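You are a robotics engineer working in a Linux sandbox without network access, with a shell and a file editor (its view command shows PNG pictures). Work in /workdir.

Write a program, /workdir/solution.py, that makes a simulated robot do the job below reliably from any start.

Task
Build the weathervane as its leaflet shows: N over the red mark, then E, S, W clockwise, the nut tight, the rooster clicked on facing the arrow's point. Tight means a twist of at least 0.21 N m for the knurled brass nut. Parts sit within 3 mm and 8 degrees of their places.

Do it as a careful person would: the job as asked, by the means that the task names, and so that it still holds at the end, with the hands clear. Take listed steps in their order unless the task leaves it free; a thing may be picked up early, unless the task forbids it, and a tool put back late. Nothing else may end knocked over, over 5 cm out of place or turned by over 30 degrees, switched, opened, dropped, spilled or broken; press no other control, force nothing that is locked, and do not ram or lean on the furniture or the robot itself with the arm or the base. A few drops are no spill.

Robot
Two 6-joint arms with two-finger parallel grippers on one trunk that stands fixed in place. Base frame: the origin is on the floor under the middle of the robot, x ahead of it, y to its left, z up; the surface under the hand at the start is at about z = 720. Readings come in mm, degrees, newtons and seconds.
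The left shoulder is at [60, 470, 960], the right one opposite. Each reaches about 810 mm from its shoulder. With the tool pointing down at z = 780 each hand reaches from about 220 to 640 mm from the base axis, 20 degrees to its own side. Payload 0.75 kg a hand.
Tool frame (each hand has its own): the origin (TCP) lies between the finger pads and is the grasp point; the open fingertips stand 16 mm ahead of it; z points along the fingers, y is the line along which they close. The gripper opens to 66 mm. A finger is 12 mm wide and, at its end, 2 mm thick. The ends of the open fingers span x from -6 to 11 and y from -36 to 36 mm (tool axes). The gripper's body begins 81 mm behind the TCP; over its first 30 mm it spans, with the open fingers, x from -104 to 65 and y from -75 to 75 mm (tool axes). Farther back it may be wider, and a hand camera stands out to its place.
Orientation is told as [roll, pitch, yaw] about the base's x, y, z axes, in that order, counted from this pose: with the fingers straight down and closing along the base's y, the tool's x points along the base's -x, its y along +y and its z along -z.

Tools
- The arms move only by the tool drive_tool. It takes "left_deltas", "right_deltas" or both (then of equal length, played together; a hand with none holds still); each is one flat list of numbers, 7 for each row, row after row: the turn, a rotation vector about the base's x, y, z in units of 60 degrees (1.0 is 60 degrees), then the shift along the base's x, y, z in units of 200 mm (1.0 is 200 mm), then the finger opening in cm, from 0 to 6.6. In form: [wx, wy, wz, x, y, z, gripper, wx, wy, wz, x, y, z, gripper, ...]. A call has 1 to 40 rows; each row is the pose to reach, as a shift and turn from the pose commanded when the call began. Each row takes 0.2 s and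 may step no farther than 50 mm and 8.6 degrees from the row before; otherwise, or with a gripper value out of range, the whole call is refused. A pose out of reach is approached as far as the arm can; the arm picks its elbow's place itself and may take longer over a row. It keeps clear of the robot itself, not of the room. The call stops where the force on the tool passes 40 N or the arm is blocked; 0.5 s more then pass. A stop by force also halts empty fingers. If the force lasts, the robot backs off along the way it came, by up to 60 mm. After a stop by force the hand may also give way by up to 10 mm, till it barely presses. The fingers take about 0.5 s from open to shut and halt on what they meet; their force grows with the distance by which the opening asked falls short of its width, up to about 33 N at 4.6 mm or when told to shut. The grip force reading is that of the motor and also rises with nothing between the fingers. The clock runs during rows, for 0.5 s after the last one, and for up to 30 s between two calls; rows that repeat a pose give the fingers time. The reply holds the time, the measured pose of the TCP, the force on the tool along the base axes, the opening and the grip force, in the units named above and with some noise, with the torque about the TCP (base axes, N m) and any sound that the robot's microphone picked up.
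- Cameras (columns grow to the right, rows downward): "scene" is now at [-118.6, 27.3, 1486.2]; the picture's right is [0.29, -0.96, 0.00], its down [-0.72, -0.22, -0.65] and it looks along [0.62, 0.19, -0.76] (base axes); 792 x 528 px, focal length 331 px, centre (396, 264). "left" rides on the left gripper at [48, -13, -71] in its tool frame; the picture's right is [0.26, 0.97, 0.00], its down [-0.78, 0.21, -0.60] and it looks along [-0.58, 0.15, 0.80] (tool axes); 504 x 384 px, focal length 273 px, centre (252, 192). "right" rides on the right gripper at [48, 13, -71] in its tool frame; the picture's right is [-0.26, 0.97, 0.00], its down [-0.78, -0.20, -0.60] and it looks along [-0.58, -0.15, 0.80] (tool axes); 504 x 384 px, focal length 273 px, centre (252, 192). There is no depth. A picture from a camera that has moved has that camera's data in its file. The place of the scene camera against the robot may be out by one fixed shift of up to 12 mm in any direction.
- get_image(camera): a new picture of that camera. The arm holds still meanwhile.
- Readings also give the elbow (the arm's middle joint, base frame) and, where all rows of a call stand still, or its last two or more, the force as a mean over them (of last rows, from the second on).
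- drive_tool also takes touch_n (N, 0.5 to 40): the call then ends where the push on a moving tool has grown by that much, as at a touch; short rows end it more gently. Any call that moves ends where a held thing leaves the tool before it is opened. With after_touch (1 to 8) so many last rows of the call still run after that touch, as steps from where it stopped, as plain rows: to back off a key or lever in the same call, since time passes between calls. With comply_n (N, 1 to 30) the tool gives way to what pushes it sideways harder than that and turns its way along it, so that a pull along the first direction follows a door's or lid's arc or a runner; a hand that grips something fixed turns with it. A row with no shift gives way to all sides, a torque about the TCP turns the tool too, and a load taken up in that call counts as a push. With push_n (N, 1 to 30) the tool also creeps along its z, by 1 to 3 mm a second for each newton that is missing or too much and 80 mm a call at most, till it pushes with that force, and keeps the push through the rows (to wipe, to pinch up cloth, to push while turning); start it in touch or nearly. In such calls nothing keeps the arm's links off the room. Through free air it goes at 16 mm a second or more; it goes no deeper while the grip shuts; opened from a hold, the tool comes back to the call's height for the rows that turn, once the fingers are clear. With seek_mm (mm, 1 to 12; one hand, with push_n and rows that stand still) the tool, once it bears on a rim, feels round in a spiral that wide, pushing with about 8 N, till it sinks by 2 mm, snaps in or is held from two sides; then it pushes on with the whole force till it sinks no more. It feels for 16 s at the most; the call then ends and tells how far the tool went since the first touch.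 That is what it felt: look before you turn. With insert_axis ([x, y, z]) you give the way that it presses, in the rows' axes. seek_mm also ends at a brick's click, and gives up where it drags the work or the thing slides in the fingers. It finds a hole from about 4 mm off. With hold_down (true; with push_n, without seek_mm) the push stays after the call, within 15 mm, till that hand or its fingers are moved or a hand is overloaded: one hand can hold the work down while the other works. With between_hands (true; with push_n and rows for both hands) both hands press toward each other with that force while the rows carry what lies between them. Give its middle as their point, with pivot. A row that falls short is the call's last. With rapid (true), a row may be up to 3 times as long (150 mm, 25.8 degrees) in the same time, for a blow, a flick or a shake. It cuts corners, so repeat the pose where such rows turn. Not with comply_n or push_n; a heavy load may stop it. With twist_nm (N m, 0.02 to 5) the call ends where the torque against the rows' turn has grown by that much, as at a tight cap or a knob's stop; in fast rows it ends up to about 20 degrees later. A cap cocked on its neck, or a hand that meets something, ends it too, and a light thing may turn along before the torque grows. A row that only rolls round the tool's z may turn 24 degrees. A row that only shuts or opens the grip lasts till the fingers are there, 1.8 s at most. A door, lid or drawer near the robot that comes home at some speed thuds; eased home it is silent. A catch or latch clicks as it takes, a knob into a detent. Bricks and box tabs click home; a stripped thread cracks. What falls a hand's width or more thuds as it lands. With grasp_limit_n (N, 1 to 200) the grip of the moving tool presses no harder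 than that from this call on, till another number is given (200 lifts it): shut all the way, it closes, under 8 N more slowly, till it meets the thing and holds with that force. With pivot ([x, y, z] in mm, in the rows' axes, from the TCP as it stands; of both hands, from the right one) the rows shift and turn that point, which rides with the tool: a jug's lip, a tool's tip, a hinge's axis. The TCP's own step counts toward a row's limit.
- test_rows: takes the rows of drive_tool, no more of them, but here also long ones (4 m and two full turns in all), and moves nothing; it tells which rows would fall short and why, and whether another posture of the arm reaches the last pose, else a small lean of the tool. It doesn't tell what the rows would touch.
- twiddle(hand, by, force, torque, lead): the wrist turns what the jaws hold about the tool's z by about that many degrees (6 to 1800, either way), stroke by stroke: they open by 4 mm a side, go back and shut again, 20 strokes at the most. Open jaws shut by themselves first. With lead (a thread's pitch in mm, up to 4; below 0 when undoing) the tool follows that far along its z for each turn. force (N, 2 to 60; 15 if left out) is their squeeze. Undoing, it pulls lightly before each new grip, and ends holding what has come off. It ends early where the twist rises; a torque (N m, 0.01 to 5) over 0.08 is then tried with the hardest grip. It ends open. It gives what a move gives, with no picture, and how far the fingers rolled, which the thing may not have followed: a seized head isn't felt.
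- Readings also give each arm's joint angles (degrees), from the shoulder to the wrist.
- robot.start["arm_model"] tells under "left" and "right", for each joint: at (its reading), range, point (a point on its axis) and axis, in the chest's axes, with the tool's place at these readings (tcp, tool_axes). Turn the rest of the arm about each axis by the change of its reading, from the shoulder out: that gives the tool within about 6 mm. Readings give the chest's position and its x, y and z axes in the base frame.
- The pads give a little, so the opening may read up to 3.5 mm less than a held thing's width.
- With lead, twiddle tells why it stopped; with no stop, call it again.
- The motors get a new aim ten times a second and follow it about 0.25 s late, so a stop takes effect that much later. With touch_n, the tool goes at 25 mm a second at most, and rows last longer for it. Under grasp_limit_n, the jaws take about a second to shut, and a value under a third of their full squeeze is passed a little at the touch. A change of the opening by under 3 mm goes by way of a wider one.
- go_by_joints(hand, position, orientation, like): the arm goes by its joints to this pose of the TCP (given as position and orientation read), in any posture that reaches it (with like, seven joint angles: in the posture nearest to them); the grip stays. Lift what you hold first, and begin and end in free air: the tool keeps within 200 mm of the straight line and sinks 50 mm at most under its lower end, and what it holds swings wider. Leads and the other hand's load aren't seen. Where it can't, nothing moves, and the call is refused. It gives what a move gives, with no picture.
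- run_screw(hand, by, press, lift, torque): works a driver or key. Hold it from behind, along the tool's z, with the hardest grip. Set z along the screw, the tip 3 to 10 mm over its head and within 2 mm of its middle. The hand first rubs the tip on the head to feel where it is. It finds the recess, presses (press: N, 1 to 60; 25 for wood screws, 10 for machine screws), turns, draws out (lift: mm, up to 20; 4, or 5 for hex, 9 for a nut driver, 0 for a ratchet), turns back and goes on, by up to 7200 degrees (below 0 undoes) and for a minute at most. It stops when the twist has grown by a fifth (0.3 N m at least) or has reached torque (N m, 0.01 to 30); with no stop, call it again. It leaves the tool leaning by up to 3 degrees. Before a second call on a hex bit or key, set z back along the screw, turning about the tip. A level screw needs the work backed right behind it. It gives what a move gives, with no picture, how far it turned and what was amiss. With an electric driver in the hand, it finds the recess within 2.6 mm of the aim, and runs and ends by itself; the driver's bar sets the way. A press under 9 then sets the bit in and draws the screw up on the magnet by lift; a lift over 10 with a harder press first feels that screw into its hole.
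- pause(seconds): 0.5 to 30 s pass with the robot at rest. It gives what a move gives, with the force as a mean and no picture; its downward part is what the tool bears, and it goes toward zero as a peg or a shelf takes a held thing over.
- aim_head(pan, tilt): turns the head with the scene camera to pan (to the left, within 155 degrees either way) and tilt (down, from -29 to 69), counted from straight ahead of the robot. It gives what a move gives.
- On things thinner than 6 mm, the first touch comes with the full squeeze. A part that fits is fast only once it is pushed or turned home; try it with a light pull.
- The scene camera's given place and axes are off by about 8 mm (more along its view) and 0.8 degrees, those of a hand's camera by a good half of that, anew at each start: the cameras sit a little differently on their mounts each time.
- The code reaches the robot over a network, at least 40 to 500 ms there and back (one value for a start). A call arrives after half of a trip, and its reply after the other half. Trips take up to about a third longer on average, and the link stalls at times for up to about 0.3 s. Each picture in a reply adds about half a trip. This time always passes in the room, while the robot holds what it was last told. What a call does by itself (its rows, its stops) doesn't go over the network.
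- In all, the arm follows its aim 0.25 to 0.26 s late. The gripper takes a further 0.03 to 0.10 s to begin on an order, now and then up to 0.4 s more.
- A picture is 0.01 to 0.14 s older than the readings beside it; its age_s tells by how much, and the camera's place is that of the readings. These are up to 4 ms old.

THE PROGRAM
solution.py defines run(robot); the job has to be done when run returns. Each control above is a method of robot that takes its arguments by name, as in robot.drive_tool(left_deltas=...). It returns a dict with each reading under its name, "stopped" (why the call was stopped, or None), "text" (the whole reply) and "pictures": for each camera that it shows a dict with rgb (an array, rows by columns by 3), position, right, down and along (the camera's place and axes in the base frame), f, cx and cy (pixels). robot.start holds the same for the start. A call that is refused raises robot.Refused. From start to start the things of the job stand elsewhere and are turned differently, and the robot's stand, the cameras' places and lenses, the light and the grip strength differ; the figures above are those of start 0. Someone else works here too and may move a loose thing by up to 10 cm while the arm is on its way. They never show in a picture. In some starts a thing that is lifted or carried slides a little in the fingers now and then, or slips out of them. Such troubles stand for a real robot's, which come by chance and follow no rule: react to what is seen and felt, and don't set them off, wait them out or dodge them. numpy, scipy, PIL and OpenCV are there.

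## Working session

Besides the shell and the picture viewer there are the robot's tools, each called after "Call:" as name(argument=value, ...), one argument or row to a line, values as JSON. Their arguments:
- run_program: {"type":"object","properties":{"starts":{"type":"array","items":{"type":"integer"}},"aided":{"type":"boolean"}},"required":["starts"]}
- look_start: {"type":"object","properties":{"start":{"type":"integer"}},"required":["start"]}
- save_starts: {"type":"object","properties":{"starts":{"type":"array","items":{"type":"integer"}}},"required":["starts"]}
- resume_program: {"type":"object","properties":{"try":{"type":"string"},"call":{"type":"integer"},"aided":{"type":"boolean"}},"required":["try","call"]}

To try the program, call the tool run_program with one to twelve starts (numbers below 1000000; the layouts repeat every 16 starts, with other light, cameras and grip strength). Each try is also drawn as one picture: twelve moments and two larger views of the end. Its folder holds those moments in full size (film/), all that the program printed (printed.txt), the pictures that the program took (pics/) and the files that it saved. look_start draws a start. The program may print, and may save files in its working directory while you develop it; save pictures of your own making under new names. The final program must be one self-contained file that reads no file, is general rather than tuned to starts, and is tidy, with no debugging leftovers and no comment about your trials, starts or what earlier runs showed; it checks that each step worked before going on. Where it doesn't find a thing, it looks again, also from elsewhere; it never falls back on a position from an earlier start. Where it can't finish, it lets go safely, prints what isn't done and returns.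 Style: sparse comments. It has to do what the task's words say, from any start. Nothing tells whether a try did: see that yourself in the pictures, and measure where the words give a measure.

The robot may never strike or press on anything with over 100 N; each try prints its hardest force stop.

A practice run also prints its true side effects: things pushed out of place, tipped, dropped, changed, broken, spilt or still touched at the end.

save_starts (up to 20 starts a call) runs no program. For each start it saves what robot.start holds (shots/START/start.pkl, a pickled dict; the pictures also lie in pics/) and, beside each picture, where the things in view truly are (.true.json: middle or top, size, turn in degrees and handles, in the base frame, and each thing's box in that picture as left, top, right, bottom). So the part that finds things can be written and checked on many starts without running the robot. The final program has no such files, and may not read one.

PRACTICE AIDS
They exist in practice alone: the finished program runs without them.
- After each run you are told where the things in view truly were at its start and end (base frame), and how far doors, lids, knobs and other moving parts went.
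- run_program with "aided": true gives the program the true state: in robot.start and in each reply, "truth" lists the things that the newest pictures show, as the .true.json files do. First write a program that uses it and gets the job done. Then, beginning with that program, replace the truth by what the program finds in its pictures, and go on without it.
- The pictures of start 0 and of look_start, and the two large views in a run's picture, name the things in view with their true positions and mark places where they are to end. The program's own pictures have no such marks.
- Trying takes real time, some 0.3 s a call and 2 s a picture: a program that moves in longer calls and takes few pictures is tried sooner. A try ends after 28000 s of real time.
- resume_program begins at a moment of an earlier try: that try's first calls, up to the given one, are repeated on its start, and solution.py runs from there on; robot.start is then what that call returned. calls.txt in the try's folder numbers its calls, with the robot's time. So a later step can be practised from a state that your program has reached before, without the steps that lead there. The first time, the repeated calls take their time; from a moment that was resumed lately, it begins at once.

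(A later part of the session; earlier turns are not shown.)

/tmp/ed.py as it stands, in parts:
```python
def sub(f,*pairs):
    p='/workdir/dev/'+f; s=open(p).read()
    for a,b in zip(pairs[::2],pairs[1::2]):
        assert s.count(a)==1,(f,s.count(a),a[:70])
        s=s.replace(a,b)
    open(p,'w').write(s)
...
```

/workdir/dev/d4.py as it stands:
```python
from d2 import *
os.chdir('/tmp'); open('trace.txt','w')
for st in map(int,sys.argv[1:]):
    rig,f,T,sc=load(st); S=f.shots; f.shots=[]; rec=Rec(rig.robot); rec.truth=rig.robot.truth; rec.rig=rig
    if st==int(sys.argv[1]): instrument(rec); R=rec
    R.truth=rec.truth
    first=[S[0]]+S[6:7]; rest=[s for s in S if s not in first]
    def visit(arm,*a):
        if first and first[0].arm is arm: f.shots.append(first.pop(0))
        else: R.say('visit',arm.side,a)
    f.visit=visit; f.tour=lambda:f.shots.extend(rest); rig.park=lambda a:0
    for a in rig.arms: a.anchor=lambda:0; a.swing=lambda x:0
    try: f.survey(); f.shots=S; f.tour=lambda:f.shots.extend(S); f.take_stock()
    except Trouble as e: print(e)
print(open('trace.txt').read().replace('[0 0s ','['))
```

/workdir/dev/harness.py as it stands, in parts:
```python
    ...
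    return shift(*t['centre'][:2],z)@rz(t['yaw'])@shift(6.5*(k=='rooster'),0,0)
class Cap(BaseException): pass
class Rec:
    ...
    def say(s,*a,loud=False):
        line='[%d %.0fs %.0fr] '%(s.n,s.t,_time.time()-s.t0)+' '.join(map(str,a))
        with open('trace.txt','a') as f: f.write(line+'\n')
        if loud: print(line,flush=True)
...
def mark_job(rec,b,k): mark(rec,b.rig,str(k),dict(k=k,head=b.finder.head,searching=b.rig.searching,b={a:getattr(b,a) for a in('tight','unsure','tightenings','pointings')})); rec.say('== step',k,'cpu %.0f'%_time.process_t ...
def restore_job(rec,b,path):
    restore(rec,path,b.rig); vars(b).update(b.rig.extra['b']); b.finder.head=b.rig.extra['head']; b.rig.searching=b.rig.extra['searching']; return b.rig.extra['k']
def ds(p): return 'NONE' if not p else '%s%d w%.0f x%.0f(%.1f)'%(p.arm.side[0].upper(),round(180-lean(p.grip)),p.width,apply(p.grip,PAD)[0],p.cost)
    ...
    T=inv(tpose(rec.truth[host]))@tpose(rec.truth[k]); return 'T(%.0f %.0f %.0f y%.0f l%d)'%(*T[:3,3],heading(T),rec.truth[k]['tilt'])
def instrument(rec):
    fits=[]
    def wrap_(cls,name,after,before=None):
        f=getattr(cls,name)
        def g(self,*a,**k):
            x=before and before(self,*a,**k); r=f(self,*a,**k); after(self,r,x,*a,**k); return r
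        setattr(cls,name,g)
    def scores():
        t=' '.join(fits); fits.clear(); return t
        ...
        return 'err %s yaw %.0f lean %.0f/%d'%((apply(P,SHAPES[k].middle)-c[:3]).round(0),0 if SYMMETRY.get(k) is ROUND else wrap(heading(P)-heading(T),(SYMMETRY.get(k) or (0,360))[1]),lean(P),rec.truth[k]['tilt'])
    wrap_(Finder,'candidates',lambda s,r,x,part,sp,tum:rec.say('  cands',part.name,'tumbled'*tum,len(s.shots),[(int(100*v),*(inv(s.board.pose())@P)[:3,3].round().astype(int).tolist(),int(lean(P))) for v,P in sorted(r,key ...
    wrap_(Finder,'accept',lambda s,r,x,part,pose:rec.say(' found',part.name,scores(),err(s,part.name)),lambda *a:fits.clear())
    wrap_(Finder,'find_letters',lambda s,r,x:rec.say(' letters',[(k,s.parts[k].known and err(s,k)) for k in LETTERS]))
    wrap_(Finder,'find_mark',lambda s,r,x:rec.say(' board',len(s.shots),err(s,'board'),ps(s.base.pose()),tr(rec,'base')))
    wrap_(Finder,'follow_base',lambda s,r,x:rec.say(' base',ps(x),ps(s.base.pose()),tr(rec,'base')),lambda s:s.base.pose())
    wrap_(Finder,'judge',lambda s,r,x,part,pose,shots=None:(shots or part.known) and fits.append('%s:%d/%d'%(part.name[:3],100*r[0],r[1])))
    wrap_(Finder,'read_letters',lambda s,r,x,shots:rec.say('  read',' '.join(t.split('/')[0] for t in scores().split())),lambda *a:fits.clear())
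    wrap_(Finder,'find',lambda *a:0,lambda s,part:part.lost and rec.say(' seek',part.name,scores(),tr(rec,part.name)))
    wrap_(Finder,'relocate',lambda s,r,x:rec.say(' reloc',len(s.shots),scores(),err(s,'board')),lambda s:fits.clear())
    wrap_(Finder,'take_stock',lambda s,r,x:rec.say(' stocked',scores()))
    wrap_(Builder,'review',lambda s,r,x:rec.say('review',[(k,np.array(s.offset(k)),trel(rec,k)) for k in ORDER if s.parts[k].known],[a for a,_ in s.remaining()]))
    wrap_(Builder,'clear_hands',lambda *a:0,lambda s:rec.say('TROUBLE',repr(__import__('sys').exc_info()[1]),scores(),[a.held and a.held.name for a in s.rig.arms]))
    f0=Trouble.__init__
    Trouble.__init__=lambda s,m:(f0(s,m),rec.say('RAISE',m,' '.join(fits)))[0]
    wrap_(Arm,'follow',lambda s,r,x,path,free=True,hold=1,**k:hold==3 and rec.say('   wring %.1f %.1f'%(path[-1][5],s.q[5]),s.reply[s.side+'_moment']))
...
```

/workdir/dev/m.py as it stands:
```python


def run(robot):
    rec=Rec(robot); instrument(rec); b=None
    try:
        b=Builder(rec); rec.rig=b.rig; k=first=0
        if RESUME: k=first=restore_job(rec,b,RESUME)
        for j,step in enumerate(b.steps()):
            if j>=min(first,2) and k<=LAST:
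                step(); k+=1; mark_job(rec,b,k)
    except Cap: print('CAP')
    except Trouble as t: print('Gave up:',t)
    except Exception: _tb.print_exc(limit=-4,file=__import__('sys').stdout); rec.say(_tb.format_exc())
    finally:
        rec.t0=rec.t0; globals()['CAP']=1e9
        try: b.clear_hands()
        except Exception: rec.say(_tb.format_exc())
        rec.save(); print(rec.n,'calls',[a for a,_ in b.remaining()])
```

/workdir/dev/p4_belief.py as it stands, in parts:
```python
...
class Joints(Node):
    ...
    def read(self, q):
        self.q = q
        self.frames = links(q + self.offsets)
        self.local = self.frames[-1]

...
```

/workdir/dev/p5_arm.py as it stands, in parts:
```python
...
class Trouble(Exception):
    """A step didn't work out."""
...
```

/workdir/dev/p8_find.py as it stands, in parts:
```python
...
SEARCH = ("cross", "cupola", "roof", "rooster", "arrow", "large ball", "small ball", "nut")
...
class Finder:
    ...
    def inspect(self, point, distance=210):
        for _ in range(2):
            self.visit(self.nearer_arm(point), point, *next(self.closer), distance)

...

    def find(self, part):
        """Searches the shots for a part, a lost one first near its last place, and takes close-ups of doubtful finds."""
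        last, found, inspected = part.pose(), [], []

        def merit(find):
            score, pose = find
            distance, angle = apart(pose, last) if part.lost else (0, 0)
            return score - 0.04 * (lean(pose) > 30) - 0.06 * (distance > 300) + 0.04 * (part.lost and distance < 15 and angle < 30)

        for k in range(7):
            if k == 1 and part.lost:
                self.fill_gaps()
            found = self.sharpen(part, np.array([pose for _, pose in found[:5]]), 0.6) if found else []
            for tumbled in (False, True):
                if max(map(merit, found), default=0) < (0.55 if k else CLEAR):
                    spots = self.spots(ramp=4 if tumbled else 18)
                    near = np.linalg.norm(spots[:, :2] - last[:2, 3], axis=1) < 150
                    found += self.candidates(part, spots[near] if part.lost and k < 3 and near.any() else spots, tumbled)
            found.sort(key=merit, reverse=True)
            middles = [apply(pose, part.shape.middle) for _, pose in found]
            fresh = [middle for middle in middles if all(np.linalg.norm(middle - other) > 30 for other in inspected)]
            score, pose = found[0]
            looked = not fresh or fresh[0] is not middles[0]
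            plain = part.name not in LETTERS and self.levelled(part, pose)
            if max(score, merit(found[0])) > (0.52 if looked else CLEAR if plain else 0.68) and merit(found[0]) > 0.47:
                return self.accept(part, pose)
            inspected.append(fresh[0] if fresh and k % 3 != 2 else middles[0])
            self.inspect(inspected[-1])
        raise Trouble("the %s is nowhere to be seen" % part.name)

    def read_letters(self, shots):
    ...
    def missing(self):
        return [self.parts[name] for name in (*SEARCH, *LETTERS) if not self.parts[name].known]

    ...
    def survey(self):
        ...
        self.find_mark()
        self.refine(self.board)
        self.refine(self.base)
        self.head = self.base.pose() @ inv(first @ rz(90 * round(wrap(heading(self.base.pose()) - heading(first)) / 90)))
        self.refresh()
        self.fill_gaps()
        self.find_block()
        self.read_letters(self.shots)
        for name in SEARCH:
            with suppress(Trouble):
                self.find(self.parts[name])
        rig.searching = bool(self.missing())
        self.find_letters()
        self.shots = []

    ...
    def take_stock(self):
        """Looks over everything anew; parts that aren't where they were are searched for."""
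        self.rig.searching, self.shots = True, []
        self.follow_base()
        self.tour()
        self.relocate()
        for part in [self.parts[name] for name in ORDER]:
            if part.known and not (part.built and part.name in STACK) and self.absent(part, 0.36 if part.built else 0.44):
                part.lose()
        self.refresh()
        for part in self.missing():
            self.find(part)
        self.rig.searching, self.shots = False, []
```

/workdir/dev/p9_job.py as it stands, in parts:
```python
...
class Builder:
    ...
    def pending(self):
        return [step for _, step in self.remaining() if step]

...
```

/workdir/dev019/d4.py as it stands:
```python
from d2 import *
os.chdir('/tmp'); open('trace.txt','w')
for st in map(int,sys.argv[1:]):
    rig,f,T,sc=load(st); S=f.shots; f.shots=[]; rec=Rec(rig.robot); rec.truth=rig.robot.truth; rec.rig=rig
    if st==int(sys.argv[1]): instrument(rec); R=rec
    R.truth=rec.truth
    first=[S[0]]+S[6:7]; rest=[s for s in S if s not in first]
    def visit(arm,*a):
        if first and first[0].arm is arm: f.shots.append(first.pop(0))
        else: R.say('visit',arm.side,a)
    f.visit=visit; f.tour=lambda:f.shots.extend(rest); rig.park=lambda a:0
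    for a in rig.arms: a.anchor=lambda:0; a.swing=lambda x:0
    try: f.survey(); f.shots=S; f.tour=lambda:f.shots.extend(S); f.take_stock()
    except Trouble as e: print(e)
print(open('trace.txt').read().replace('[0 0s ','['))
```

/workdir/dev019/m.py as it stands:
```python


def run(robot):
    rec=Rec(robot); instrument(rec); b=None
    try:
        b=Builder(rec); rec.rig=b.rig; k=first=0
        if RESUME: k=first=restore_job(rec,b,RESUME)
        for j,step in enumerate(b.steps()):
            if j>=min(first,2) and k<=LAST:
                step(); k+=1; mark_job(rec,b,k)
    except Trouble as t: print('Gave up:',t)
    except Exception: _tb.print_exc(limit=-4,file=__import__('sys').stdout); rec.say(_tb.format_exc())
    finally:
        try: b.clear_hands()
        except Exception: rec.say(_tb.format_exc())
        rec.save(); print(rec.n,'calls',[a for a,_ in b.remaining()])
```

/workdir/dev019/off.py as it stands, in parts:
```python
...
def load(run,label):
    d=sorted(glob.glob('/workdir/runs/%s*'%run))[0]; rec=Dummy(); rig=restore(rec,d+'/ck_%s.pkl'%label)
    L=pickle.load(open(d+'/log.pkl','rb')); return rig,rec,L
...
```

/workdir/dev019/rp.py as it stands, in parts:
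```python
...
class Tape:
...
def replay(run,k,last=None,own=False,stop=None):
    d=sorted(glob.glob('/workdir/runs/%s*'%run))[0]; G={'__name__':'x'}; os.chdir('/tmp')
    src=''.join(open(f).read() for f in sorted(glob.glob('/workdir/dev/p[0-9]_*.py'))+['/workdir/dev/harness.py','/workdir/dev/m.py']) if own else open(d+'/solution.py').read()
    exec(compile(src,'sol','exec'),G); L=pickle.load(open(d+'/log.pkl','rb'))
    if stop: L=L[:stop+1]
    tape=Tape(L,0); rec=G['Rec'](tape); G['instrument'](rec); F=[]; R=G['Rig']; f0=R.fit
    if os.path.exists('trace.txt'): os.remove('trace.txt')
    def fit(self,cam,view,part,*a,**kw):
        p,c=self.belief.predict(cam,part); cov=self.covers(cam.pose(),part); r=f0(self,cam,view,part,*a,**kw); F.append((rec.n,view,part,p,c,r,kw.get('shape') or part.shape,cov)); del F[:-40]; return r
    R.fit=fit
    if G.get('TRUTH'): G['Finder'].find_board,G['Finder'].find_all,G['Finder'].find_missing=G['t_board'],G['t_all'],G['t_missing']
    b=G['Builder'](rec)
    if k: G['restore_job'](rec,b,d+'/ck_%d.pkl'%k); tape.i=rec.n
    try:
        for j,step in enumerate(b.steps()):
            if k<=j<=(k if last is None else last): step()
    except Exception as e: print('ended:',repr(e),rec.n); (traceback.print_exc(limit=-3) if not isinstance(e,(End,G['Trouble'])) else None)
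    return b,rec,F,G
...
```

```bash
cd /workdir/dev; export OMP_NUM_THREADS=1; cat d2.py | head -8; mkdir -p /tmp/a /tmp/b; sed -i "s#os.chdir('/tmp')#os.makedirs('/tmp/d'+sys.argv[1],exist_ok=True); os.chdir('/tmp/d'+sys.argv[1])#; s/f.tour=lambda:f.shots.extend(rest); rig.park/f.tour=lambda:f.shots.extend(rest); rig.park/" d4.py; sed -i "s/^class Cap/CAP=1e9\nclass Cap/" harness.py; (timeout 570 python3 d4.py 6 > /tmp/o1 2>&1) & (timeout 570 python3 d4.py 15 > /tmp/o2 2>&1); wait; cat /tmp/o1 /tmp/o2 | cut -c1-260
```

```text
import os; os.environ['OMP_NUM_THREADS']=os.environ['OPENBLAS_NUM_THREADS']='1'
from sv import *
globals().update({k:v for k,v in G.items() if k[0]!='_'}); np.set_printoptions(precision=2); cv2.setNumThreads(1)
def loadcal(st):
    rig,f,T,sc=load(st); restore(Rec(rig.robot),'/tmp/cal/ck_%d.pkl'%st,rig); f.refresh(f.shots)
    C=f.base.pose()@inv(T['base']); return rig,f,{k:C@T[k] for k in T}
if __name__=='__main__':
  for st in map(int,sys.argv[1:]):
the nut is nowhere to be seen
[16r]  board 12 err [ 1.  1. -1.] yaw -0 lean 0/0 (487.1 131.1 729.0 y-88.2 l0.0) base true [488.0, 133.0, 832.0] yaw -88.0 tilt 0 z [729.0, 934.0]
[17r] visit right (array([291.39, -79.18, 737.58]), -35, 60, 290)
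[17r] visit right (array([291.39, -79.18, 737.58]), 35, 55, 290)
[17r] visit left (array([244.73, 429.57, 728.98]), 0, 80, 290)
[17r] visit left (array([244.73, 429.57, 728.98]), -10, 45, 290)
[17r] visit left (array([544.56, 439.38, 730.22]), 60, 70, 290)
[22r]   cands block  12 [(78, -87, 226, 0, 0), (52, -79, 234, 0, 0), (50, -79, 234, 0, 0)]
[22r]  found block L.blo:- R.blo:82 L.blo:76 L.blo:85 L.blo:89 L.blo:79 L.blo:88 R.blo:77 R.blo:- R.blo:- R.blo:83 R.blo:74 -
[28r]   read N:60 N:54 N:43 N:43 N:37 N:40 N:45 N:45 E:45 E:45 E:53 E:52 E:34 E:36 E:57 E:53 S:41 S:43 S:58 S:57 S:34 S:35 S:51 S:51 W:43 W:43 W:42 W:42 W:57 W:57 W:39 W:39
[37r]   cands cross  12 [(69, -171, -51, 8, 0), (69, -171, -51, 9, 0), (35, 87, 244, 6, 15)]
[37r]  found cross L.cro:70 R.cro:- L.cro:69 L.cro:70 L.cro:71 L.cro:73 L.cro:- R.cro:69 R.cro:- R.cro:- R.cro:- R.cro:71 err [-0.  1. -0.] yaw -0 lean 0/0
[42r]   cands cupola  12 [(79, -121, 89, 9, 0), (79, -120, 89, 9, 0), (40, -94, 219, 0, 0)]
[42r]  found cupola L.cup:84 R.cup:- L.cup:88 L.cup:85 L.cup:80 L.cup:96 L.cup:87 R.cup:74 R.cup:- R.cup:- R.cup:83 R.cup:70 err [1. 1. 0.] yaw -0 lean 1/0
[47r]   cands roof  12 [(71, -232, 174, 4, 6), (45, 51, 182, 0, 3), (44, 140, 183, -4, 5)]
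[47r]  found roof L.roo:74 R.roo:- L.roo:- L.roo:77 L.roo:75 L.roo:82 L.roo:- R.roo:- R.roo:- R.roo:- R.roo:71 R.roo:67 err [ 2.  2. -2.] yaw -0 lean 6/7
[60r]   cands rooster  12 [(66, 165, 40, 9, 0), (35, 165, 40, 9, 0), (34, 82, 144, 4, 11)]
[60r]  found rooster L.roo:76 R.roo:69 L.roo:- L.roo:- L.roo:- L.roo:- L.roo:65 R.roo:- R.roo:72 R.roo:63 R.roo:- R.roo:- err [-0.  0.  0.] yaw 0 lean 0/0
[80r]   cands arrow  12 [(71, 160, 105, 10, 1), (62, 161, 109, 11, 13), (55, 160, 105, 11, 6)]
[80r]  found arrow L.arr:69 R.arr:72 L.arr:72 L.arr:- L.arr:- L.arr:76 L.arr:69 R.arr:72 R.arr:75 R.arr:73 R.arr:- R.arr:- err [ 0. -1.  0.] yaw 0 lean 1/0
[83r]   cands large ball  12 [(72, 75, -159, 1, 2), (33, 34, 256, 0, 0), (32, 74, 159, -2, 19)]
[83r]  found large ball L.lar:- R.lar:- L.lar:77 L.lar:- L.lar:- L.lar:- L.lar:- R.lar:84 R.lar:- R.lar:80 R.lar:- R.lar:87 err [-1.  1.  1.] yaw 0 lean 1/0
[85r]   cands small ball  12 [(77, -51, -39, 9, 0), (32, 50, 232, 0, 1), (31, 81, 258, 0, 2)]
[85r]  found small ball L.sma:90 R.sma:88 L.sma:84 L.sma:- L.sma:85 L.sma:82 L.sma:89 R.sma:84 R.sma:- R.sma:- R.sma:- R.sma:81 err [-0.  0.  0.] yaw 0 lean 0/0
[86r]   cands nut  12 [(33, 31, 284, 0, 0), (32, 117, 269, 0, 6), (31, 60, 250, 1, 4)]
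[95r]   cands nut tumbled 12 [(47, 197, -142, 8, 54), (27, -194, 157, 10, 70), (22, -210, 157, 16, 107)]
[95r] visit right (array([279.44, -72.67, 729.9 ]), -60, 70, 210)
[95r] visit right (array([279.44, -72.67, 729.9 ]), -35, 60, 210)
[98r]   cands nut  12 [(33, 31, 284, 0, 0), (32, 117, 269, 0, 6), (31, 60, 250, 1, 4)]
[105r]   cands nut tumbled 12 [(47, 197, -142, 8, 54), (27, -194, 157, 10, 70), (22, -210, 157, 16, 107)]
[105r] visit left (array([672.12,  77.55, 728.96]), 35, 55, 210)
[105r] visit left (array([672.12,  77.55, 728.96]), 0, 80, 210)
[107r]   cands nut  12 [(33, 31, 284, 0, 0), (32, 117, 269, 0, 6), (31, 60, 250, 1, 4)]
[116r]   cands nut tumbled 12 [(47, 197, -142, 8, 54), (27, -194, 157, 10, 70), (22, -210, 157, 16, 107)]
[116r] visit right (array([279.34, -72.89, 729.82]), -10, 45, 210)
[116r] visit right (array([279.34, -72.89, 729.82]), 60, 70, 210)
[118r]   cands nut  12 [(33, 31, 284, 0, 0), (32, 117, 269, 0, 6), (31, 60, 250, 1, 4)]
[125r]   cands nut tumbled 12 [(47, 197, -142, 8, 54), (27, -194, 157, 10, 70), (22, -210, 157, 16, 107)]
[125r] visit left (array([693.28,  22.97, 728.01]), -60, 70, 210)
[125r] visit left (array([693.28,  22.97, 728.01]), -35, 60, 210)
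[127r]   cands nut  12 [(33, 31, 284, 0, 0), (32, 117, 269, 0, 6), (31, 60, 250, 1, 4)]
[135r]   cands nut tumbled 12 [(47, 197, -142, 8, 54), (27, -194, 157, 10, 70), (22, -210, 157, 16, 107)]
[135r] visit left (array([705.81, 107.28, 727.71]), 35, 55, 210)
[135r] visit left (array([705.81, 107.28, 727.71]), 0, 80, 210)
[136r]   cands nut  12 [(33, 31, 284, 0, 0), (32, 117, 269, 0, 6), (31, 60, 250, 1, 4)]
[144r]   cands nut tumbled 12 [(47, 197, -142, 8, 54), (27, -194, 157, 10, 70), (22, -210, 157, 16, 107)]
[144r] visit right (array([279.34, -72.89, 729.82]), -10, 45, 210)
[144r] visit right (array([279.34, -72.89, 729.82]), 60, 70, 210)
[145r]   cands nut  12 [(33, 31, 284, 0, 0), (32, 117, 269, 0, 6), (31, 60, 250, 1, 4)]
[154r]   cands nut tumbled 12 [(47, 197, -142, 8, 54), (27, -194, 157, 10, 70), (22, -210, 157, 16, 107)]
[154r] visit left (array([572.84, 334.43, 733.14]), -60, 70, 210)
[154r] visit left (array([572.84, 334.43, 733.14]), -35, 60, 210)
[154r] RAISE the nut is nowhere to be seen 
[154r] visit right (array([358.8 ,  -3.12, 760.73]), np.float64(68.31547381349287), 40, 180)
[154r] visit right (array([361.12, -73.08, 760.61]), np.float64(38.31547381349287), 40, 180)
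[154r] visit right (array([359.96, -38.1 , 760.67]), np.float64(53.31547381349287), 40, 180)
[163r]   read N:61 N:54 N:43 N:43 N:37 N:40 N:45 N:45 E:45 E:45 E:53 E:52 E:34 E:36 E:57 E:53 S:42 S:43 S:58 S:58 S:34 S:35 S:51 S:51 W:43 W:42 W:43 W:43 W:57 W:57 W:39 W:39
[164r]  letters [('N', 'err [-1.  0. -1.] yaw 0 lean 0/0'), ('E', 'err [ 0.  0. -1.] yaw 0 lean 1/0'), ('S', 'err [-0.  0. -1.] yaw -1 lean 1/0'), ('W', 'err [-1.  0. -0.] yaw -0 lean 0/0')]
[165r]  base (490.3 131.7 728.8 y-88.1 l0.3) (490.3 131.7 728.8 y-88.1 l0.3) base true [488.0, 133.0, 832.0] yaw -88.0 tilt 0 z [729.0, 934.0]
[170r]  reloc 12 R.bas:73 R.bas:79 L.boa:81 L.boa:62 L.boa:80 L.boa:85 L.boa:78 L.boa:70 R.boa:65 R.boa:78 R.boa:71 R.boa:71 R.boa:80 R.boa:85 err [ 0.  0. -1.] yaw 0 lean 0/0
[176r]   cands nut  12 [(33, -60, 200, 0, 2), (32, 33, 285, 0, 0), (32, 195, -152, 7, 12)]
[185r]   cands nut tumbled 12 [(46, 197, -143, 9, 53), (24, -209, 159, 15, 107), (0, -197, 153, 7, 68)]
[185r] visit right (array([279.24, -73.18, 730.64]), 35, 55, 210)
[185r] visit right (array([279.24, -73.18, 730.64]), 0, 80, 210)
[187r]   cands nut  12 [(33, -60, 200, 0, 2), (32, 33, 285, 0, 0), (32, 195, -152, 7, 12)]
[195r]   cands nut tumbled 12 [(46, 197, -143, 9, 53), (24, -209, 159, 15, 107), (0, -197, 153, 7, 68)]
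[195r] visit left (array([672.82,  79.83, 727.31]), -10, 45, 210)
[195r] visit left (array([672.82,  79.83, 727.31]), 60, 70, 210)
[196r]   cands nut  12 [(33, -60, 200, 0, 2), (32, 33, 285, 0, 0), (32, 195, -152, 7, 12)]
[204r]   cands nut tumbled 12 [(46, 197, -143, 9, 53), (24, -209, 159, 15, 107), (0, -197, 153, 7, 68)]
[204r] visit right (array([279.58, -73.25, 730.45]), -60, 70, 210)
[204r] visit right (array([279.58, -73.25, 730.45]), -35, 60, 210)
[205r]   cands nut  12 [(33, -60, 200, 0, 2), (32, 33, 285, 0, 0), (32, 195, -152, 7, 12)]
[214r]   cands nut tumbled 12 [(46, 197, -143, 9, 53), (24, -209, 159, 15, 107), (0, -197, 153, 7, 68)]
[214r] visit left (array([707.27, 106.61, 727.71]), 35, 55, 210)
[214r] visit left (array([707.27, 106.61, 727.71]), 0, 80, 210)
[217r]   cands nut  12 [(33, -60, 200, 0, 2), (32, 33, 285, 0, 0), (32, 195, -152, 7, 12)]
[225r]   cands nut tumbled 12 [(46, 197, -143, 9, 53), (24, -209, 159, 15, 107), (0, -197, 153, 7, 68)]
[225r] visit left (array([618.24, 195.48, 727.57]), -10, 45, 210)
[225r] visit left (array([618.24, 195.48, 727.57]), 60, 70, 210)
[227r]   cands nut  12 [(33, -60, 200, 0, 2), (32, 33, 285, 0, 0), (32, 195, -152, 7, 12)]
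[235r]   cands nut tumbled 12 [(46, 197, -143, 9, 53), (24, -209, 159, 15, 107), (0, -197, 153, 7, 68)]
[235r] visit right (array([279.4 , -73.06, 729.49]), -60, 70, 210)
[235r] visit right (array([279.4 , -73.06, 729.49]), -35, 60, 210)
[237r]   cands nut  12 [(33, -60, 200, 0, 2), (32, 33, 285, 0, 0), (32, 195, -152, 7, 12)]
[246r]   cands nut tumbled 12 [(46, 197, -143, 9, 53), (24, -209, 159, 15, 107), (0, -197, 153, 7, 68)]
[246r] visit left (array([570.1 , 337.34, 733.91]), 35, 55, 210)
[246r] visit left (array([570.1 , 337.34, 733.91]), 0, 80, 210)
[246r] RAISE the nut is nowhere to be seen cup:79/2303 roo:72/2050 lar:73/914 cro:69/5733 sma:77/1101 N:61/1105 E:58/549 S:59/709 W:57/639 arr:70/3175 roo:66/2643

the small ball is nowhere to be seen
[17r]  board 12 err [-1.  1.  0.] yaw -0 lean 0/0 (443.3 174.5 729.0 y-44.2 l0.0) base true [445.0, 177.0, 831.0] yaw -45.0 tilt 0 z [729.0, 934.0]
[18r] visit right (array([ 444.89, -113.54,  738.26]), -35, 60, 290)
[18r] visit right (array([ 444.89, -113.54,  738.26]), 35, 55, 290)
[18r] visit left (array([310.66, 478.89, 730.89]), 0, 80, 290)
[18r] visit left (array([310.66, 478.89, 730.89]), -10, 45, 290)
[22r]   cands block  12 [(73, -115, 221, 0, 0), (48, 16, 186, 2, 2), (48, 25, 179, 3, 0)]
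[23r]  found block L.blo:73 R.blo:77 L.blo:- L.blo:80 L.blo:- L.blo:78 L.blo:- R.blo:59 R.blo:- R.blo:- R.blo:74 R.blo:61 -
[26r]   read N:46 N:38 N:33 N:30 N:48 N:49 N:41 N:44 E:38 E:35 E:35 E:37 E:42 E:39 E:59 E:54 S:33 S:33 S:41 S:37 S:40 S:41 S:53 S:54 W:34 W:34 W:26 W:24 W:57 W:57 W:37 W:37
[35r]   cands cross  12 [(70, -170, -51, 8, 1), (32, 84, 238, -15, 3), (32, 59, 245, -5, 2)]
[35r]  found cross L.cro:78 R.cro:- L.cro:73 L.cro:80 L.cro:77 L.cro:- L.cro:- R.cro:65 R.cro:- R.cro:- R.cro:- R.cro:61 err [-1.  0.  0.] yaw 0 lean 0/0
[40r]   cands cupola  12 [(82, -140, 111, 10, 0), (44, 16, 176, 0, 2), (43, 55, 175, 7, 5)]
[41r]  found cupola L.cup:97 R.cup:- L.cup:- L.cup:88 L.cup:86 L.cup:86 L.cup:- R.cup:74 R.cup:- R.cup:- R.cup:72 R.cup:78 err [0. 0. 1.] yaw -1 lean 1/0
[46r]   cands roof  12 [(80, -220, 85, 8, 0), (48, 24, 183, -2, 4), (46, 110, 250, 0, 0)]
[46r]  found roof L.roo:87 R.roo:- L.roo:87 L.roo:85 L.roo:88 L.roo:- L.roo:- R.roo:74 R.roo:- R.roo:- R.roo:- R.roo:66 err [-1.  1.  0.] yaw -0 lean 0/0
[59r]   cands rooster  12 [(63, 165, 39, 9, 0), (47, 201, -144, 11, 2), (47, 190, -146, 3, 2)]
[60r]  found rooster L.roo:- R.roo:- L.roo:71 L.roo:- L.roo:- L.roo:- L.roo:70 R.roo:- R.roo:62 R.roo:59 R.roo:- R.roo:- err [-2.  1.  0.] yaw 0 lean 0/0
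[80r]   cands arrow  12 [(66, 161, 105, 9, 1), (54, 160, 104, 8, 1), (45, 50, 107, -1, 14)]
[80r]  found arrow L.arr:79 R.arr:- L.arr:69 L.arr:- L.arr:73 L.arr:- L.arr:71 R.arr:62 R.arr:68 R.arr:60 R.arr:66 R.arr:- err [ 0. -0. -0.] yaw -0 lean 1/0
[83r]   cands large ball  12 [(54, 128, -138, 11, 2), (34, 80, 166, -6, 10), (32, 59, 159, -4, 28)]
[92r]   cands large ball tumbled 12 [(54, 128, -138, 11, 2), (44, 133, -151, 22, 73), (43, 142, -138, 20, 71)]
[92r] visit right (array([388.95, -60.9 , 743.76]), 60, 70, 210)
[92r] visit right (array([388.95, -60.9 , 743.76]), -60, 70, 210)
[92r]  found large ball L.lar:90 R.lar:- L.lar:- L.lar:- L.lar:- L.lar:- L.lar:- R.lar:- R.lar:- R.lar:80 R.lar:- R.lar:- err [-2.  1.  1.] yaw 0 lean 0/0
[94r]   cands small ball  12 [(49, -61, -61, 9, 0), (37, 278, -61, 4, 24), (33, 72, 167, 10, 117)]
[103r]   cands small ball tumbled 12 [(53, -62, -70, 25, 111), (52, -70, -58, 16, 52), (50, -61, -54, 16, 45)]
[103r] visit left (array([307.51, 127.75, 738.93]), -35, 60, 210)
[103r] visit left (array([307.51, 127.75, 738.93]), 35, 55, 210)
[106r]   cands small ball  12 [(49, -61, -61, 9, 0), (37, 278, -61, 4, 24), (33, 72, 167, 10, 117)]
[115r]   cands small ball tumbled 12 [(53, -62, -70, 25, 111), (52, -70, -58, 16, 52), (50, -61, -54, 16, 45)]
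[115r] visit right (array([ 552.54, -112.98,  732.35]), 0, 80, 210)
[115r] visit right (array([ 552.54, -112.98,  732.35]), -10, 45, 210)
[119r]   cands small ball  12 [(49, -61, -61, 9, 0), (37, 278, -61, 4, 24), (33, 72, 167, 10, 117)]
[127r]   cands small ball tumbled 12 [(53, -62, -70, 25, 111), (52, -70, -58, 16, 52), (50, -61, -54, 16, 45)]
[127r] visit left (array([307.19, 128.53, 741.22]), 60, 70, 210)
[127r] visit left (array([307.19, 128.53, 741.22]), -60, 70, 210)
[130r]   cands small ball  12 [(49, -61, -61, 9, 0), (37, 278, -61, 4, 24), (33, 72, 167, 10, 117)]
[138r]   cands small ball tumbled 12 [(53, -62, -70, 25, 111), (52, -70, -58, 16, 52), (50, -61, -54, 16, 45)]
[138r] visit left (array([507.55, 238.87, 713.43]), -35, 60, 210)
[138r] visit left (array([507.55, 238.87, 713.43]), 35, 55, 210)
[141r]   cands small ball  12 [(49, -61, -61, 9, 0), (37, 278, -61, 4, 24), (33, 72, 167, 10, 117)]
[149r]   cands small ball tumbled 12 [(53, -62, -70, 25, 111), (52, -70, -58, 16, 52), (50, -61, -54, 16, 45)]
[149r] visit left (array([556.47, 190.68, 725.45]), 0, 80, 210)
[149r] visit left (array([556.47, 190.68, 725.45]), -10, 45, 210)
[152r]   cands small ball  12 [(49, -61, -61, 9, 0), (37, 278, -61, 4, 24), (33, 72, 167, 10, 117)]
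[161r]   cands small ball tumbled 12 [(53, -62, -70, 25, 111), (52, -70, -58, 16, 52), (50, -61, -54, 16, 45)]
[161r] visit left (array([307.19, 128.53, 741.22]), 60, 70, 210)
[161r] visit left (array([307.19, 128.53, 741.22]), -60, 70, 210)
[164r]   cands small ball  12 [(49, -61, -61, 9, 0), (37, 278, -61, 4, 24), (33, 72, 167, 10, 117)]
[172r]   cands small ball tumbled 12 [(53, -62, -70, 25, 111), (52, -70, -58, 16, 52), (50, -61, -54, 16, 45)]
[172r] visit left (array([581.36, 170.02, 723.99]), -35, 60, 210)
[172r] visit left (array([581.36, 170.02, 723.99]), 35, 55, 210)
[172r] RAISE the small ball is nowhere to be seen 
[175r]   cands nut  12 [(65, -62, -61, 9, 0), (38, 93, 155, -6, 46), (34, 77, 160, 0, 0)]
[175r]  found nut L.nut:- R.nut:- L.nut:78 L.nut:80 L.nut:72 L.nut:80 L.nut:76 R.nut:69 R.nut:- R.nut:- R.nut:- R.nut:41 err [-1. -0. -0.] yaw 0 lean 0/0
[175r] visit right (array([440.53, -10.13, 761.34]), np.float64(16.458207414545484), 40, 180)
[175r] visit right (array([490.52, -59.13, 761.14]), np.float64(-13.541792585454516), 40, 180)
[175r] visit right (array([465.53, -34.63, 761.24]), np.float64(1.458207414545484), 40, 180)
[180r]   read N:46 N:38 N:33 N:30 N:48 N:49 N:42 N:44 E:37 E:35 E:35 E:36 E:42 E:39 E:59 E:54 S:33 S:33 S:41 S:37 S:40 S:41 S:53 S:54 W:34 W:34 W:26 W:26 W:57 W:57 W:37 W:37
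[181r]  letters [('N', 'err [-1. -0. -0.] yaw -0 lean 0/0'), ('E', 'err [-2.  0. -0.] yaw 0 lean 0/0'), ('S', 'err [-1.  1. -0.] yaw 0 lean 1/0'), ('W', 'err [-1. -0. -0.] yaw 0 lean 1/0')]
[181r]  base (442.7 178.0 729.1 y-44.4 l0.1) (442.7 178.0 729.1 y-44.4 l0.1) base true [445.0, 177.0, 831.0] yaw -45.0 tilt 0 z [729.0, 934.0]
[185r]  reloc 12 R.bas:66 R.bas:- L.boa:80 L.boa:82 L.boa:78 L.boa:57 L.boa:79 L.boa:72 R.boa:75 R.boa:78 R.boa:66 R.boa:71 R.boa:77 R.boa:48 err [-0.  1.  0.] yaw 0 lean 0/0
[190r]   cands small ball  12 [(38, 278, -61, 3, 26), (33, 5, 158, -18, 6), (30, 69, 151, 5, 34)]
[197r]   cands small ball tumbled 12 [(31, 279, -72, 12, 92), (29, 271, -63, 13, 82), (26, 276, -61, 6, 58)]
[197r] visit right (array([ 553.41, -113.16,  730.61]), 0, 80, 210)
[197r] visit right (array([ 553.41, -113.16,  730.61]), -10, 45, 210)
[199r]   cands small ball  12 [(38, 278, -61, 3, 26), (33, 5, 158, -18, 6), (30, 69, 151, 5, 34)]
[206r]   cands small ball tumbled 12 [(31, 279, -72, 12, 92), (29, 271, -63, 13, 82), (26, 276, -61, 6, 58)]
[206r] visit left (array([508.31, 238.96, 712.06]), 60, 70, 210)
[206r] visit left (array([508.31, 238.96, 712.06]), -60, 70, 210)
[208r]   cands small ball  12 [(38, 278, -61, 3, 26), (33, 5, 158, -18, 6), (30, 69, 151, 5, 34)]
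[215r]   cands small ball tumbled 12 [(31, 279, -72, 12, 92), (29, 271, -63, 13, 82), (26, 276, -61, 6, 58)]
[215r] visit right (array([ 553.41, -113.16,  730.61]), -35, 60, 210)
[215r] visit right (array([ 553.41, -113.16,  730.61]), 35, 55, 210)
[217r]   cands small ball  12 [(38, 278, -61, 3, 26), (33, 5, 158, -18, 6), (30, 69, 151, 5, 34)]
[224r]   cands small ball tumbled 12 [(31, 279, -72, 12, 92), (29, 271, -63, 13, 82), (26, 276, -61, 6, 58)]
[224r] visit left (array([550.95, 193.21, 733.76]), 0, 80, 210)
[224r] visit left (array([550.95, 193.21, 733.76]), -10, 45, 210)
[226r]   cands small ball  12 [(38, 278, -61, 3, 26), (33, 5, 158, -18, 6), (30, 69, 151, 5, 34)]
[233r]   cands small ball tumbled 12 [(31, 279, -72, 12, 92), (29, 271, -63, 13, 82), (26, 276, -61, 6, 58)]
[233r] visit left (array([581.85, 170.18, 723.97]), 60, 70, 210)
[233r] visit left (array([581.85, 170.18, 723.97]), -60, 70, 210)
[235r]   cands small ball  12 [(38, 278, -61, 3, 26), (33, 5, 158, -18, 6), (30, 69, 151, 5, 34)]
[243r]   cands small ball tumbled 12 [(31, 279, -72, 12, 92), (29, 271, -63, 13, 82), (26, 276, -61, 6, 58)]
[243r] visit right (array([ 553.41, -113.16,  730.61]), -35, 60, 210)
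[243r] visit right (array([ 553.41, -113.16,  730.61]), 35, 55, 210)
[245r]   cands small ball  12 [(38, 278, -61, 3, 26), (33, 5, 158, -18, 6), (30, 69, 151, 5, 34)]
[252r]   cands small ball tumbled 12 [(31, 279, -72, 12, 92), (29, 271, -63, 13, 82), (26, 276, -61, 6, 58)]
[252r] visit left (array([228.29, 201.9 , 738.88]), 0, 80, 210)
[252r] visit left (array([228.29, 201.9 , 738.88]), -10, 45, 210)
[252r] RAISE the small ball is nowhere to be seen cup:82/2201 roo:81/2981 lar:55/254 cro:70/4602 nut:65/879 N:46/432 E:59/514 S:41/383 W:58/948 arr:66/3055 roo:63/2801
```

```bash
cd /workdir/dev; export OMP_NUM_THREADS=1; python3 - <<'E'
from ed import *
sub('p8_find.py',
'''    def find(self, part):
''','''    def find(self, part, rounds):
''',
"        for k in range(7):\n            if k == 1 and part.lost:","        for k in range(rounds):\n            if k == 1 and part.lost:",
'''            inspected.append(fresh[0] if fresh and k % 3 != 2 else middles[0])
            self.inspect(inspected[-1])
        raise Trouble("the %s is nowhere to be seen" % part.name)
''','''            if k < rounds - 1:
                inspected.append(fresh[0] if fresh and k % 3 != 2 else middles[0])
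                self.inspect(inspected[-1])

    def find_all(self, parts):
        """The plain finds come first, so that they can't be taken for the doubtful ones."""
        for rounds, part in product((1, 7)[len(parts) == 1:], parts):
            if not part.known:
                self.find(part, rounds)
''',
'''        for name in SEARCH:
            with suppress(Trouble):
                self.find(self.parts[name])
        rig.searching = bool(self.missing())''','''        self.find_all([self.parts[name] for name in SEARCH])
        rig.searching = bool(self.missing())''',
'''        for part in self.missing():
            self.find(part)
        self.rig.searching''','''        self.find_all(self.missing())
        for part in self.missing():
            raise Trouble("the %s is nowhere to be seen" % part.name)
        self.rig.searching''')
sub('harness.py',"lambda s,part:part.lost and","lambda s,part,n:part.lost and",
"vars(b).update(b.rig.extra['b']); b.finder.head=b.rig.extra['head']; b.rig.searching=b.rig.extra['searching']; return","vars(b).update(b.rig.extra.get('b') or dict(tight=b.rig.extra['tight'])); b.finder.head=b.rig.extra['head']; b.rig.searching=b.rig.extra.get('searching',False); return")
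E
ls ../runs | tail -9; ls ../runs/019_start4 | tr '\n' ' '; grep -n "== step\|mounted" ../runs/019_start4/trace.txt | cut -c1-60 | tr '\n' ' '
cat > r1.py <<'E'
from rp import *
import rp
run=sys.argv[1]
for k in eval(sys.argv[2]):
    d=sorted(glob.glob('/workdir/runs/%s*'%run))[0]; G={'__name__':'x'}; os.makedirs('/tmp/r'+run,exist_ok=True); os.chdir('/tmp/r'+run); open('trace.txt','w')
    exec(compile(''.join(open(f).read() for f in sorted(glob.glob('/workdir/dev/p[0-9]_*.py'))+['/workdir/dev/harness.py','/workdir/dev/m.py']),'sol','exec'),G); L=pickle.load(open(d+'/log.pkl','rb'))
    tape=Tape(L,0); rec=G['Rec'](tape); G['instrument'](rec); b=G['Builder'](rec); G['restore_job'](rec,b,d+'/ck_%d.pkl'%k); tape.i=rec.n; rec.rig=b.rig
    try: (b.next_step if b.pending() else b.review)()
    except Exception as e: print(k,'ended:',repr(e),rec.n); (traceback.print_exc(limit=-3) if not isinstance(e,(End,G['Trouble'])) else None)
    print(''.join(l[:170]+'\n' for l in open('trace.txt').read().splitlines()[-int(sys.argv[3]):]))
E
```

```text
018_start9
019_start0
019_start1
019_start2
019_start3
019_start4
019_start5
019_start6
019_start7
calls.txt ck_1.pkl ck_10.pkl ck_11.pkl ck_12.pkl ck_13.pkl ck_14.pkl ck_15.pkl ck_16.pkl ck_2.pkl ck_3.pkl ck_4.pkl ck_5.pkl ck_6.pkl ck_7.pkl ck_8.pkl ck_9.pkl film film.png log.pkl pics printed.txt solution.py trace.txt 34:[76 366s 1655r] == step 1 cpu 489 37:[87 420s 1799r] == step 2 cpu 542 45:[121 496s 1920r] mounted cupola [0.9 0.3 0.4] T(1 -1 20 y 46:[121 496s 1920r] == step 3 cpu 550 54:[154 564s 2020r] mounted roof [0.1 0.3 0.4] T(0 0 72 y90  55:[154 564s 2020r] == step 4 cpu 559 63:[186 635s 2125r] mounted large ball [1.3 0.4 1.4] T(1 -1  64:[186 635s 2125r] == step 5 cpu 573 72:[221 706s 2230r] mounted cross [ 0.3 -2.1  0.8]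 T(1 -1 13 73:[221 706s 2230r] == step 6 cpu 581 81:[254 774s 2323r] mounted small ball [ 0.7 -0.5  1.7] T(1  82:[254 774s 2323r] == step 7 cpu 587 97:[314 905s 2492r] mounted nut [0.2 4.4 2. ] T(0 0 176 y-12 98:[314 905s 2492r] == step 8 cpu 609 114:[414 1178s 2908r] == step 9 cpu 613 128:[487 1342s 3128r] mounted N [0.4 0.5 4.2] T(0 -66 138 y8 129:[487 1342s 3128r] == step 10 cpu 630 137:[516 1399s 3214r] mounted W [0.7 1.1 1. ] T(67 0 138 y0  138:[516 1399s 3214r] == step 11 cpu 635 146:[545 1454s 3310r] mounted S [1.6 2.3 0.9] T(0 66 138 y90 147:[545 1454s 3310r] == step 12 cpu 640 155:[574 1510s 3384r] mounted E [0.4 2.5 0.6] T(-66 1 138 y0 156:[574 1510s 3384r] == step 13 cpu 645 164:[604 1568s 3461r] mounted arrow [0.8 0.3 4.1] T(0 0 188  165:[604 1568s 3461r] == step 14 cpu 652 174:[635 1624s 3523r] mounted rooster [1.6 0.4 0.7] T(4 -1 2 175:[635 1624s 3523r] == step 15 cpu 657 177:[645 1658s 3557r] == step 16 cpu 665 
```

```bash
cd /workdir/dev; export OMP_NUM_THREADS=1; (timeout 500 python3 r1.py 019_start4 "[2,5,8,9]" 6 > /tmp/o1 2>&1) & (timeout 500 python3 r1.py 019_start5 "[13,14,15]" 6 > /tmp/o2 2>&1); wait; cat /tmp/o1 /tmp/o2 | cut -c1-200
```

```text
2 ended: End('tape: 96 drive_tool') 95
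[95 442s 3r] MOVED cupola true [305.0, 117.0, 785.0] yaw -180.0 tilt 0 z [759.0, 811.0] from [305.0, 117.0, 755.0]

5 ended: End('tape: 199 drive_tool') 198
[198 667s 1r] MOVED cross true [370.0, 279.0, 768.0] yaw -90.0 tilt 0 z [759.0, 776.0] from [370.0, 280.0, 737.0]
[198 667s 1r] took cross L0 w24 x0(-0.4) open 23.3 L.cro:64 err [  0.2  -1.1 -31.4]

8 ended: End('tape: 333 get_image') 332
[316 918s 1r]   see (0.0 0.0 174.4 y0.0 l0.0) L.van:68 L.bas:69 L.nut:79 L.rod:64 (-1.8 -0.8 171.9 y-1.5 l5.4) T(0 0 176 y-127 l0)
[320 928s 2r]   see (0.0 0.0 174.4 y0.0 l0.0) R.van:53 L.van:66 R.bas:53 R.nut:57 R.rod:- L.bas:69 L.nut:78 L.rod:63 (-2.7 -0.3 171.7 y-13.2 l4.9) T(0 0 176 y-127 l0)
[328 948s 2r]  stroke 280 0.00 [-37.2  31.7  71.4  -0.4  77.3 135.5] 26.4 [0.08, 0.28, 0.06] False T(0 0 175 y-49 l0) base true [458.0, 167.0, 831.0] yaw -45.0 tilt 0 z [

9 ended: Trouble("the fingers didn't get the N") 426
[426 1210s 2r] RAISE the fingers didn't get the N L.N:65 L.E:- L.S:52 L.W:67 L.arr:- L.roo:-

13 ended: End('tape: 530 drive_tool') 529
[529 1273s 3r] MOVED arrow true [524.0, -143.0, 774.0] yaw -84.0 tilt 0 z [757.0, 791.0] from [525.0, -143.0, 746.0]

14 ended: End('tape: 592 drive_tool') 591
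[591 1454s 2r] MOVED rooster true [459.0, -143.0, 806.0] yaw -88.0 tilt 0 z [758.0, 854.0] from [460.0, -143.0, 777.0]

[627 1528s 8r]  reloc 4 R.van:- R.van:63 L.van:62 R.van:- R.van:64 R.van:71 L.bas:79 L.bas:- R.bas:76 R.bas:78 L.boa:68 L.boa:59 R.boa:74 R.boa:66 err [ 1. -1.  1.] yaw -
[627 1528s 10r] review [('cupola', array([1.1, 0.7, 0.7]), 'T(0 1 20 y1 l0)'), ('roof', array([0.3, 0. , 0.7]), 'T(0 0 72 y-89 l0)'), ('large ball', array([0.8, 0. , 0.5]
```

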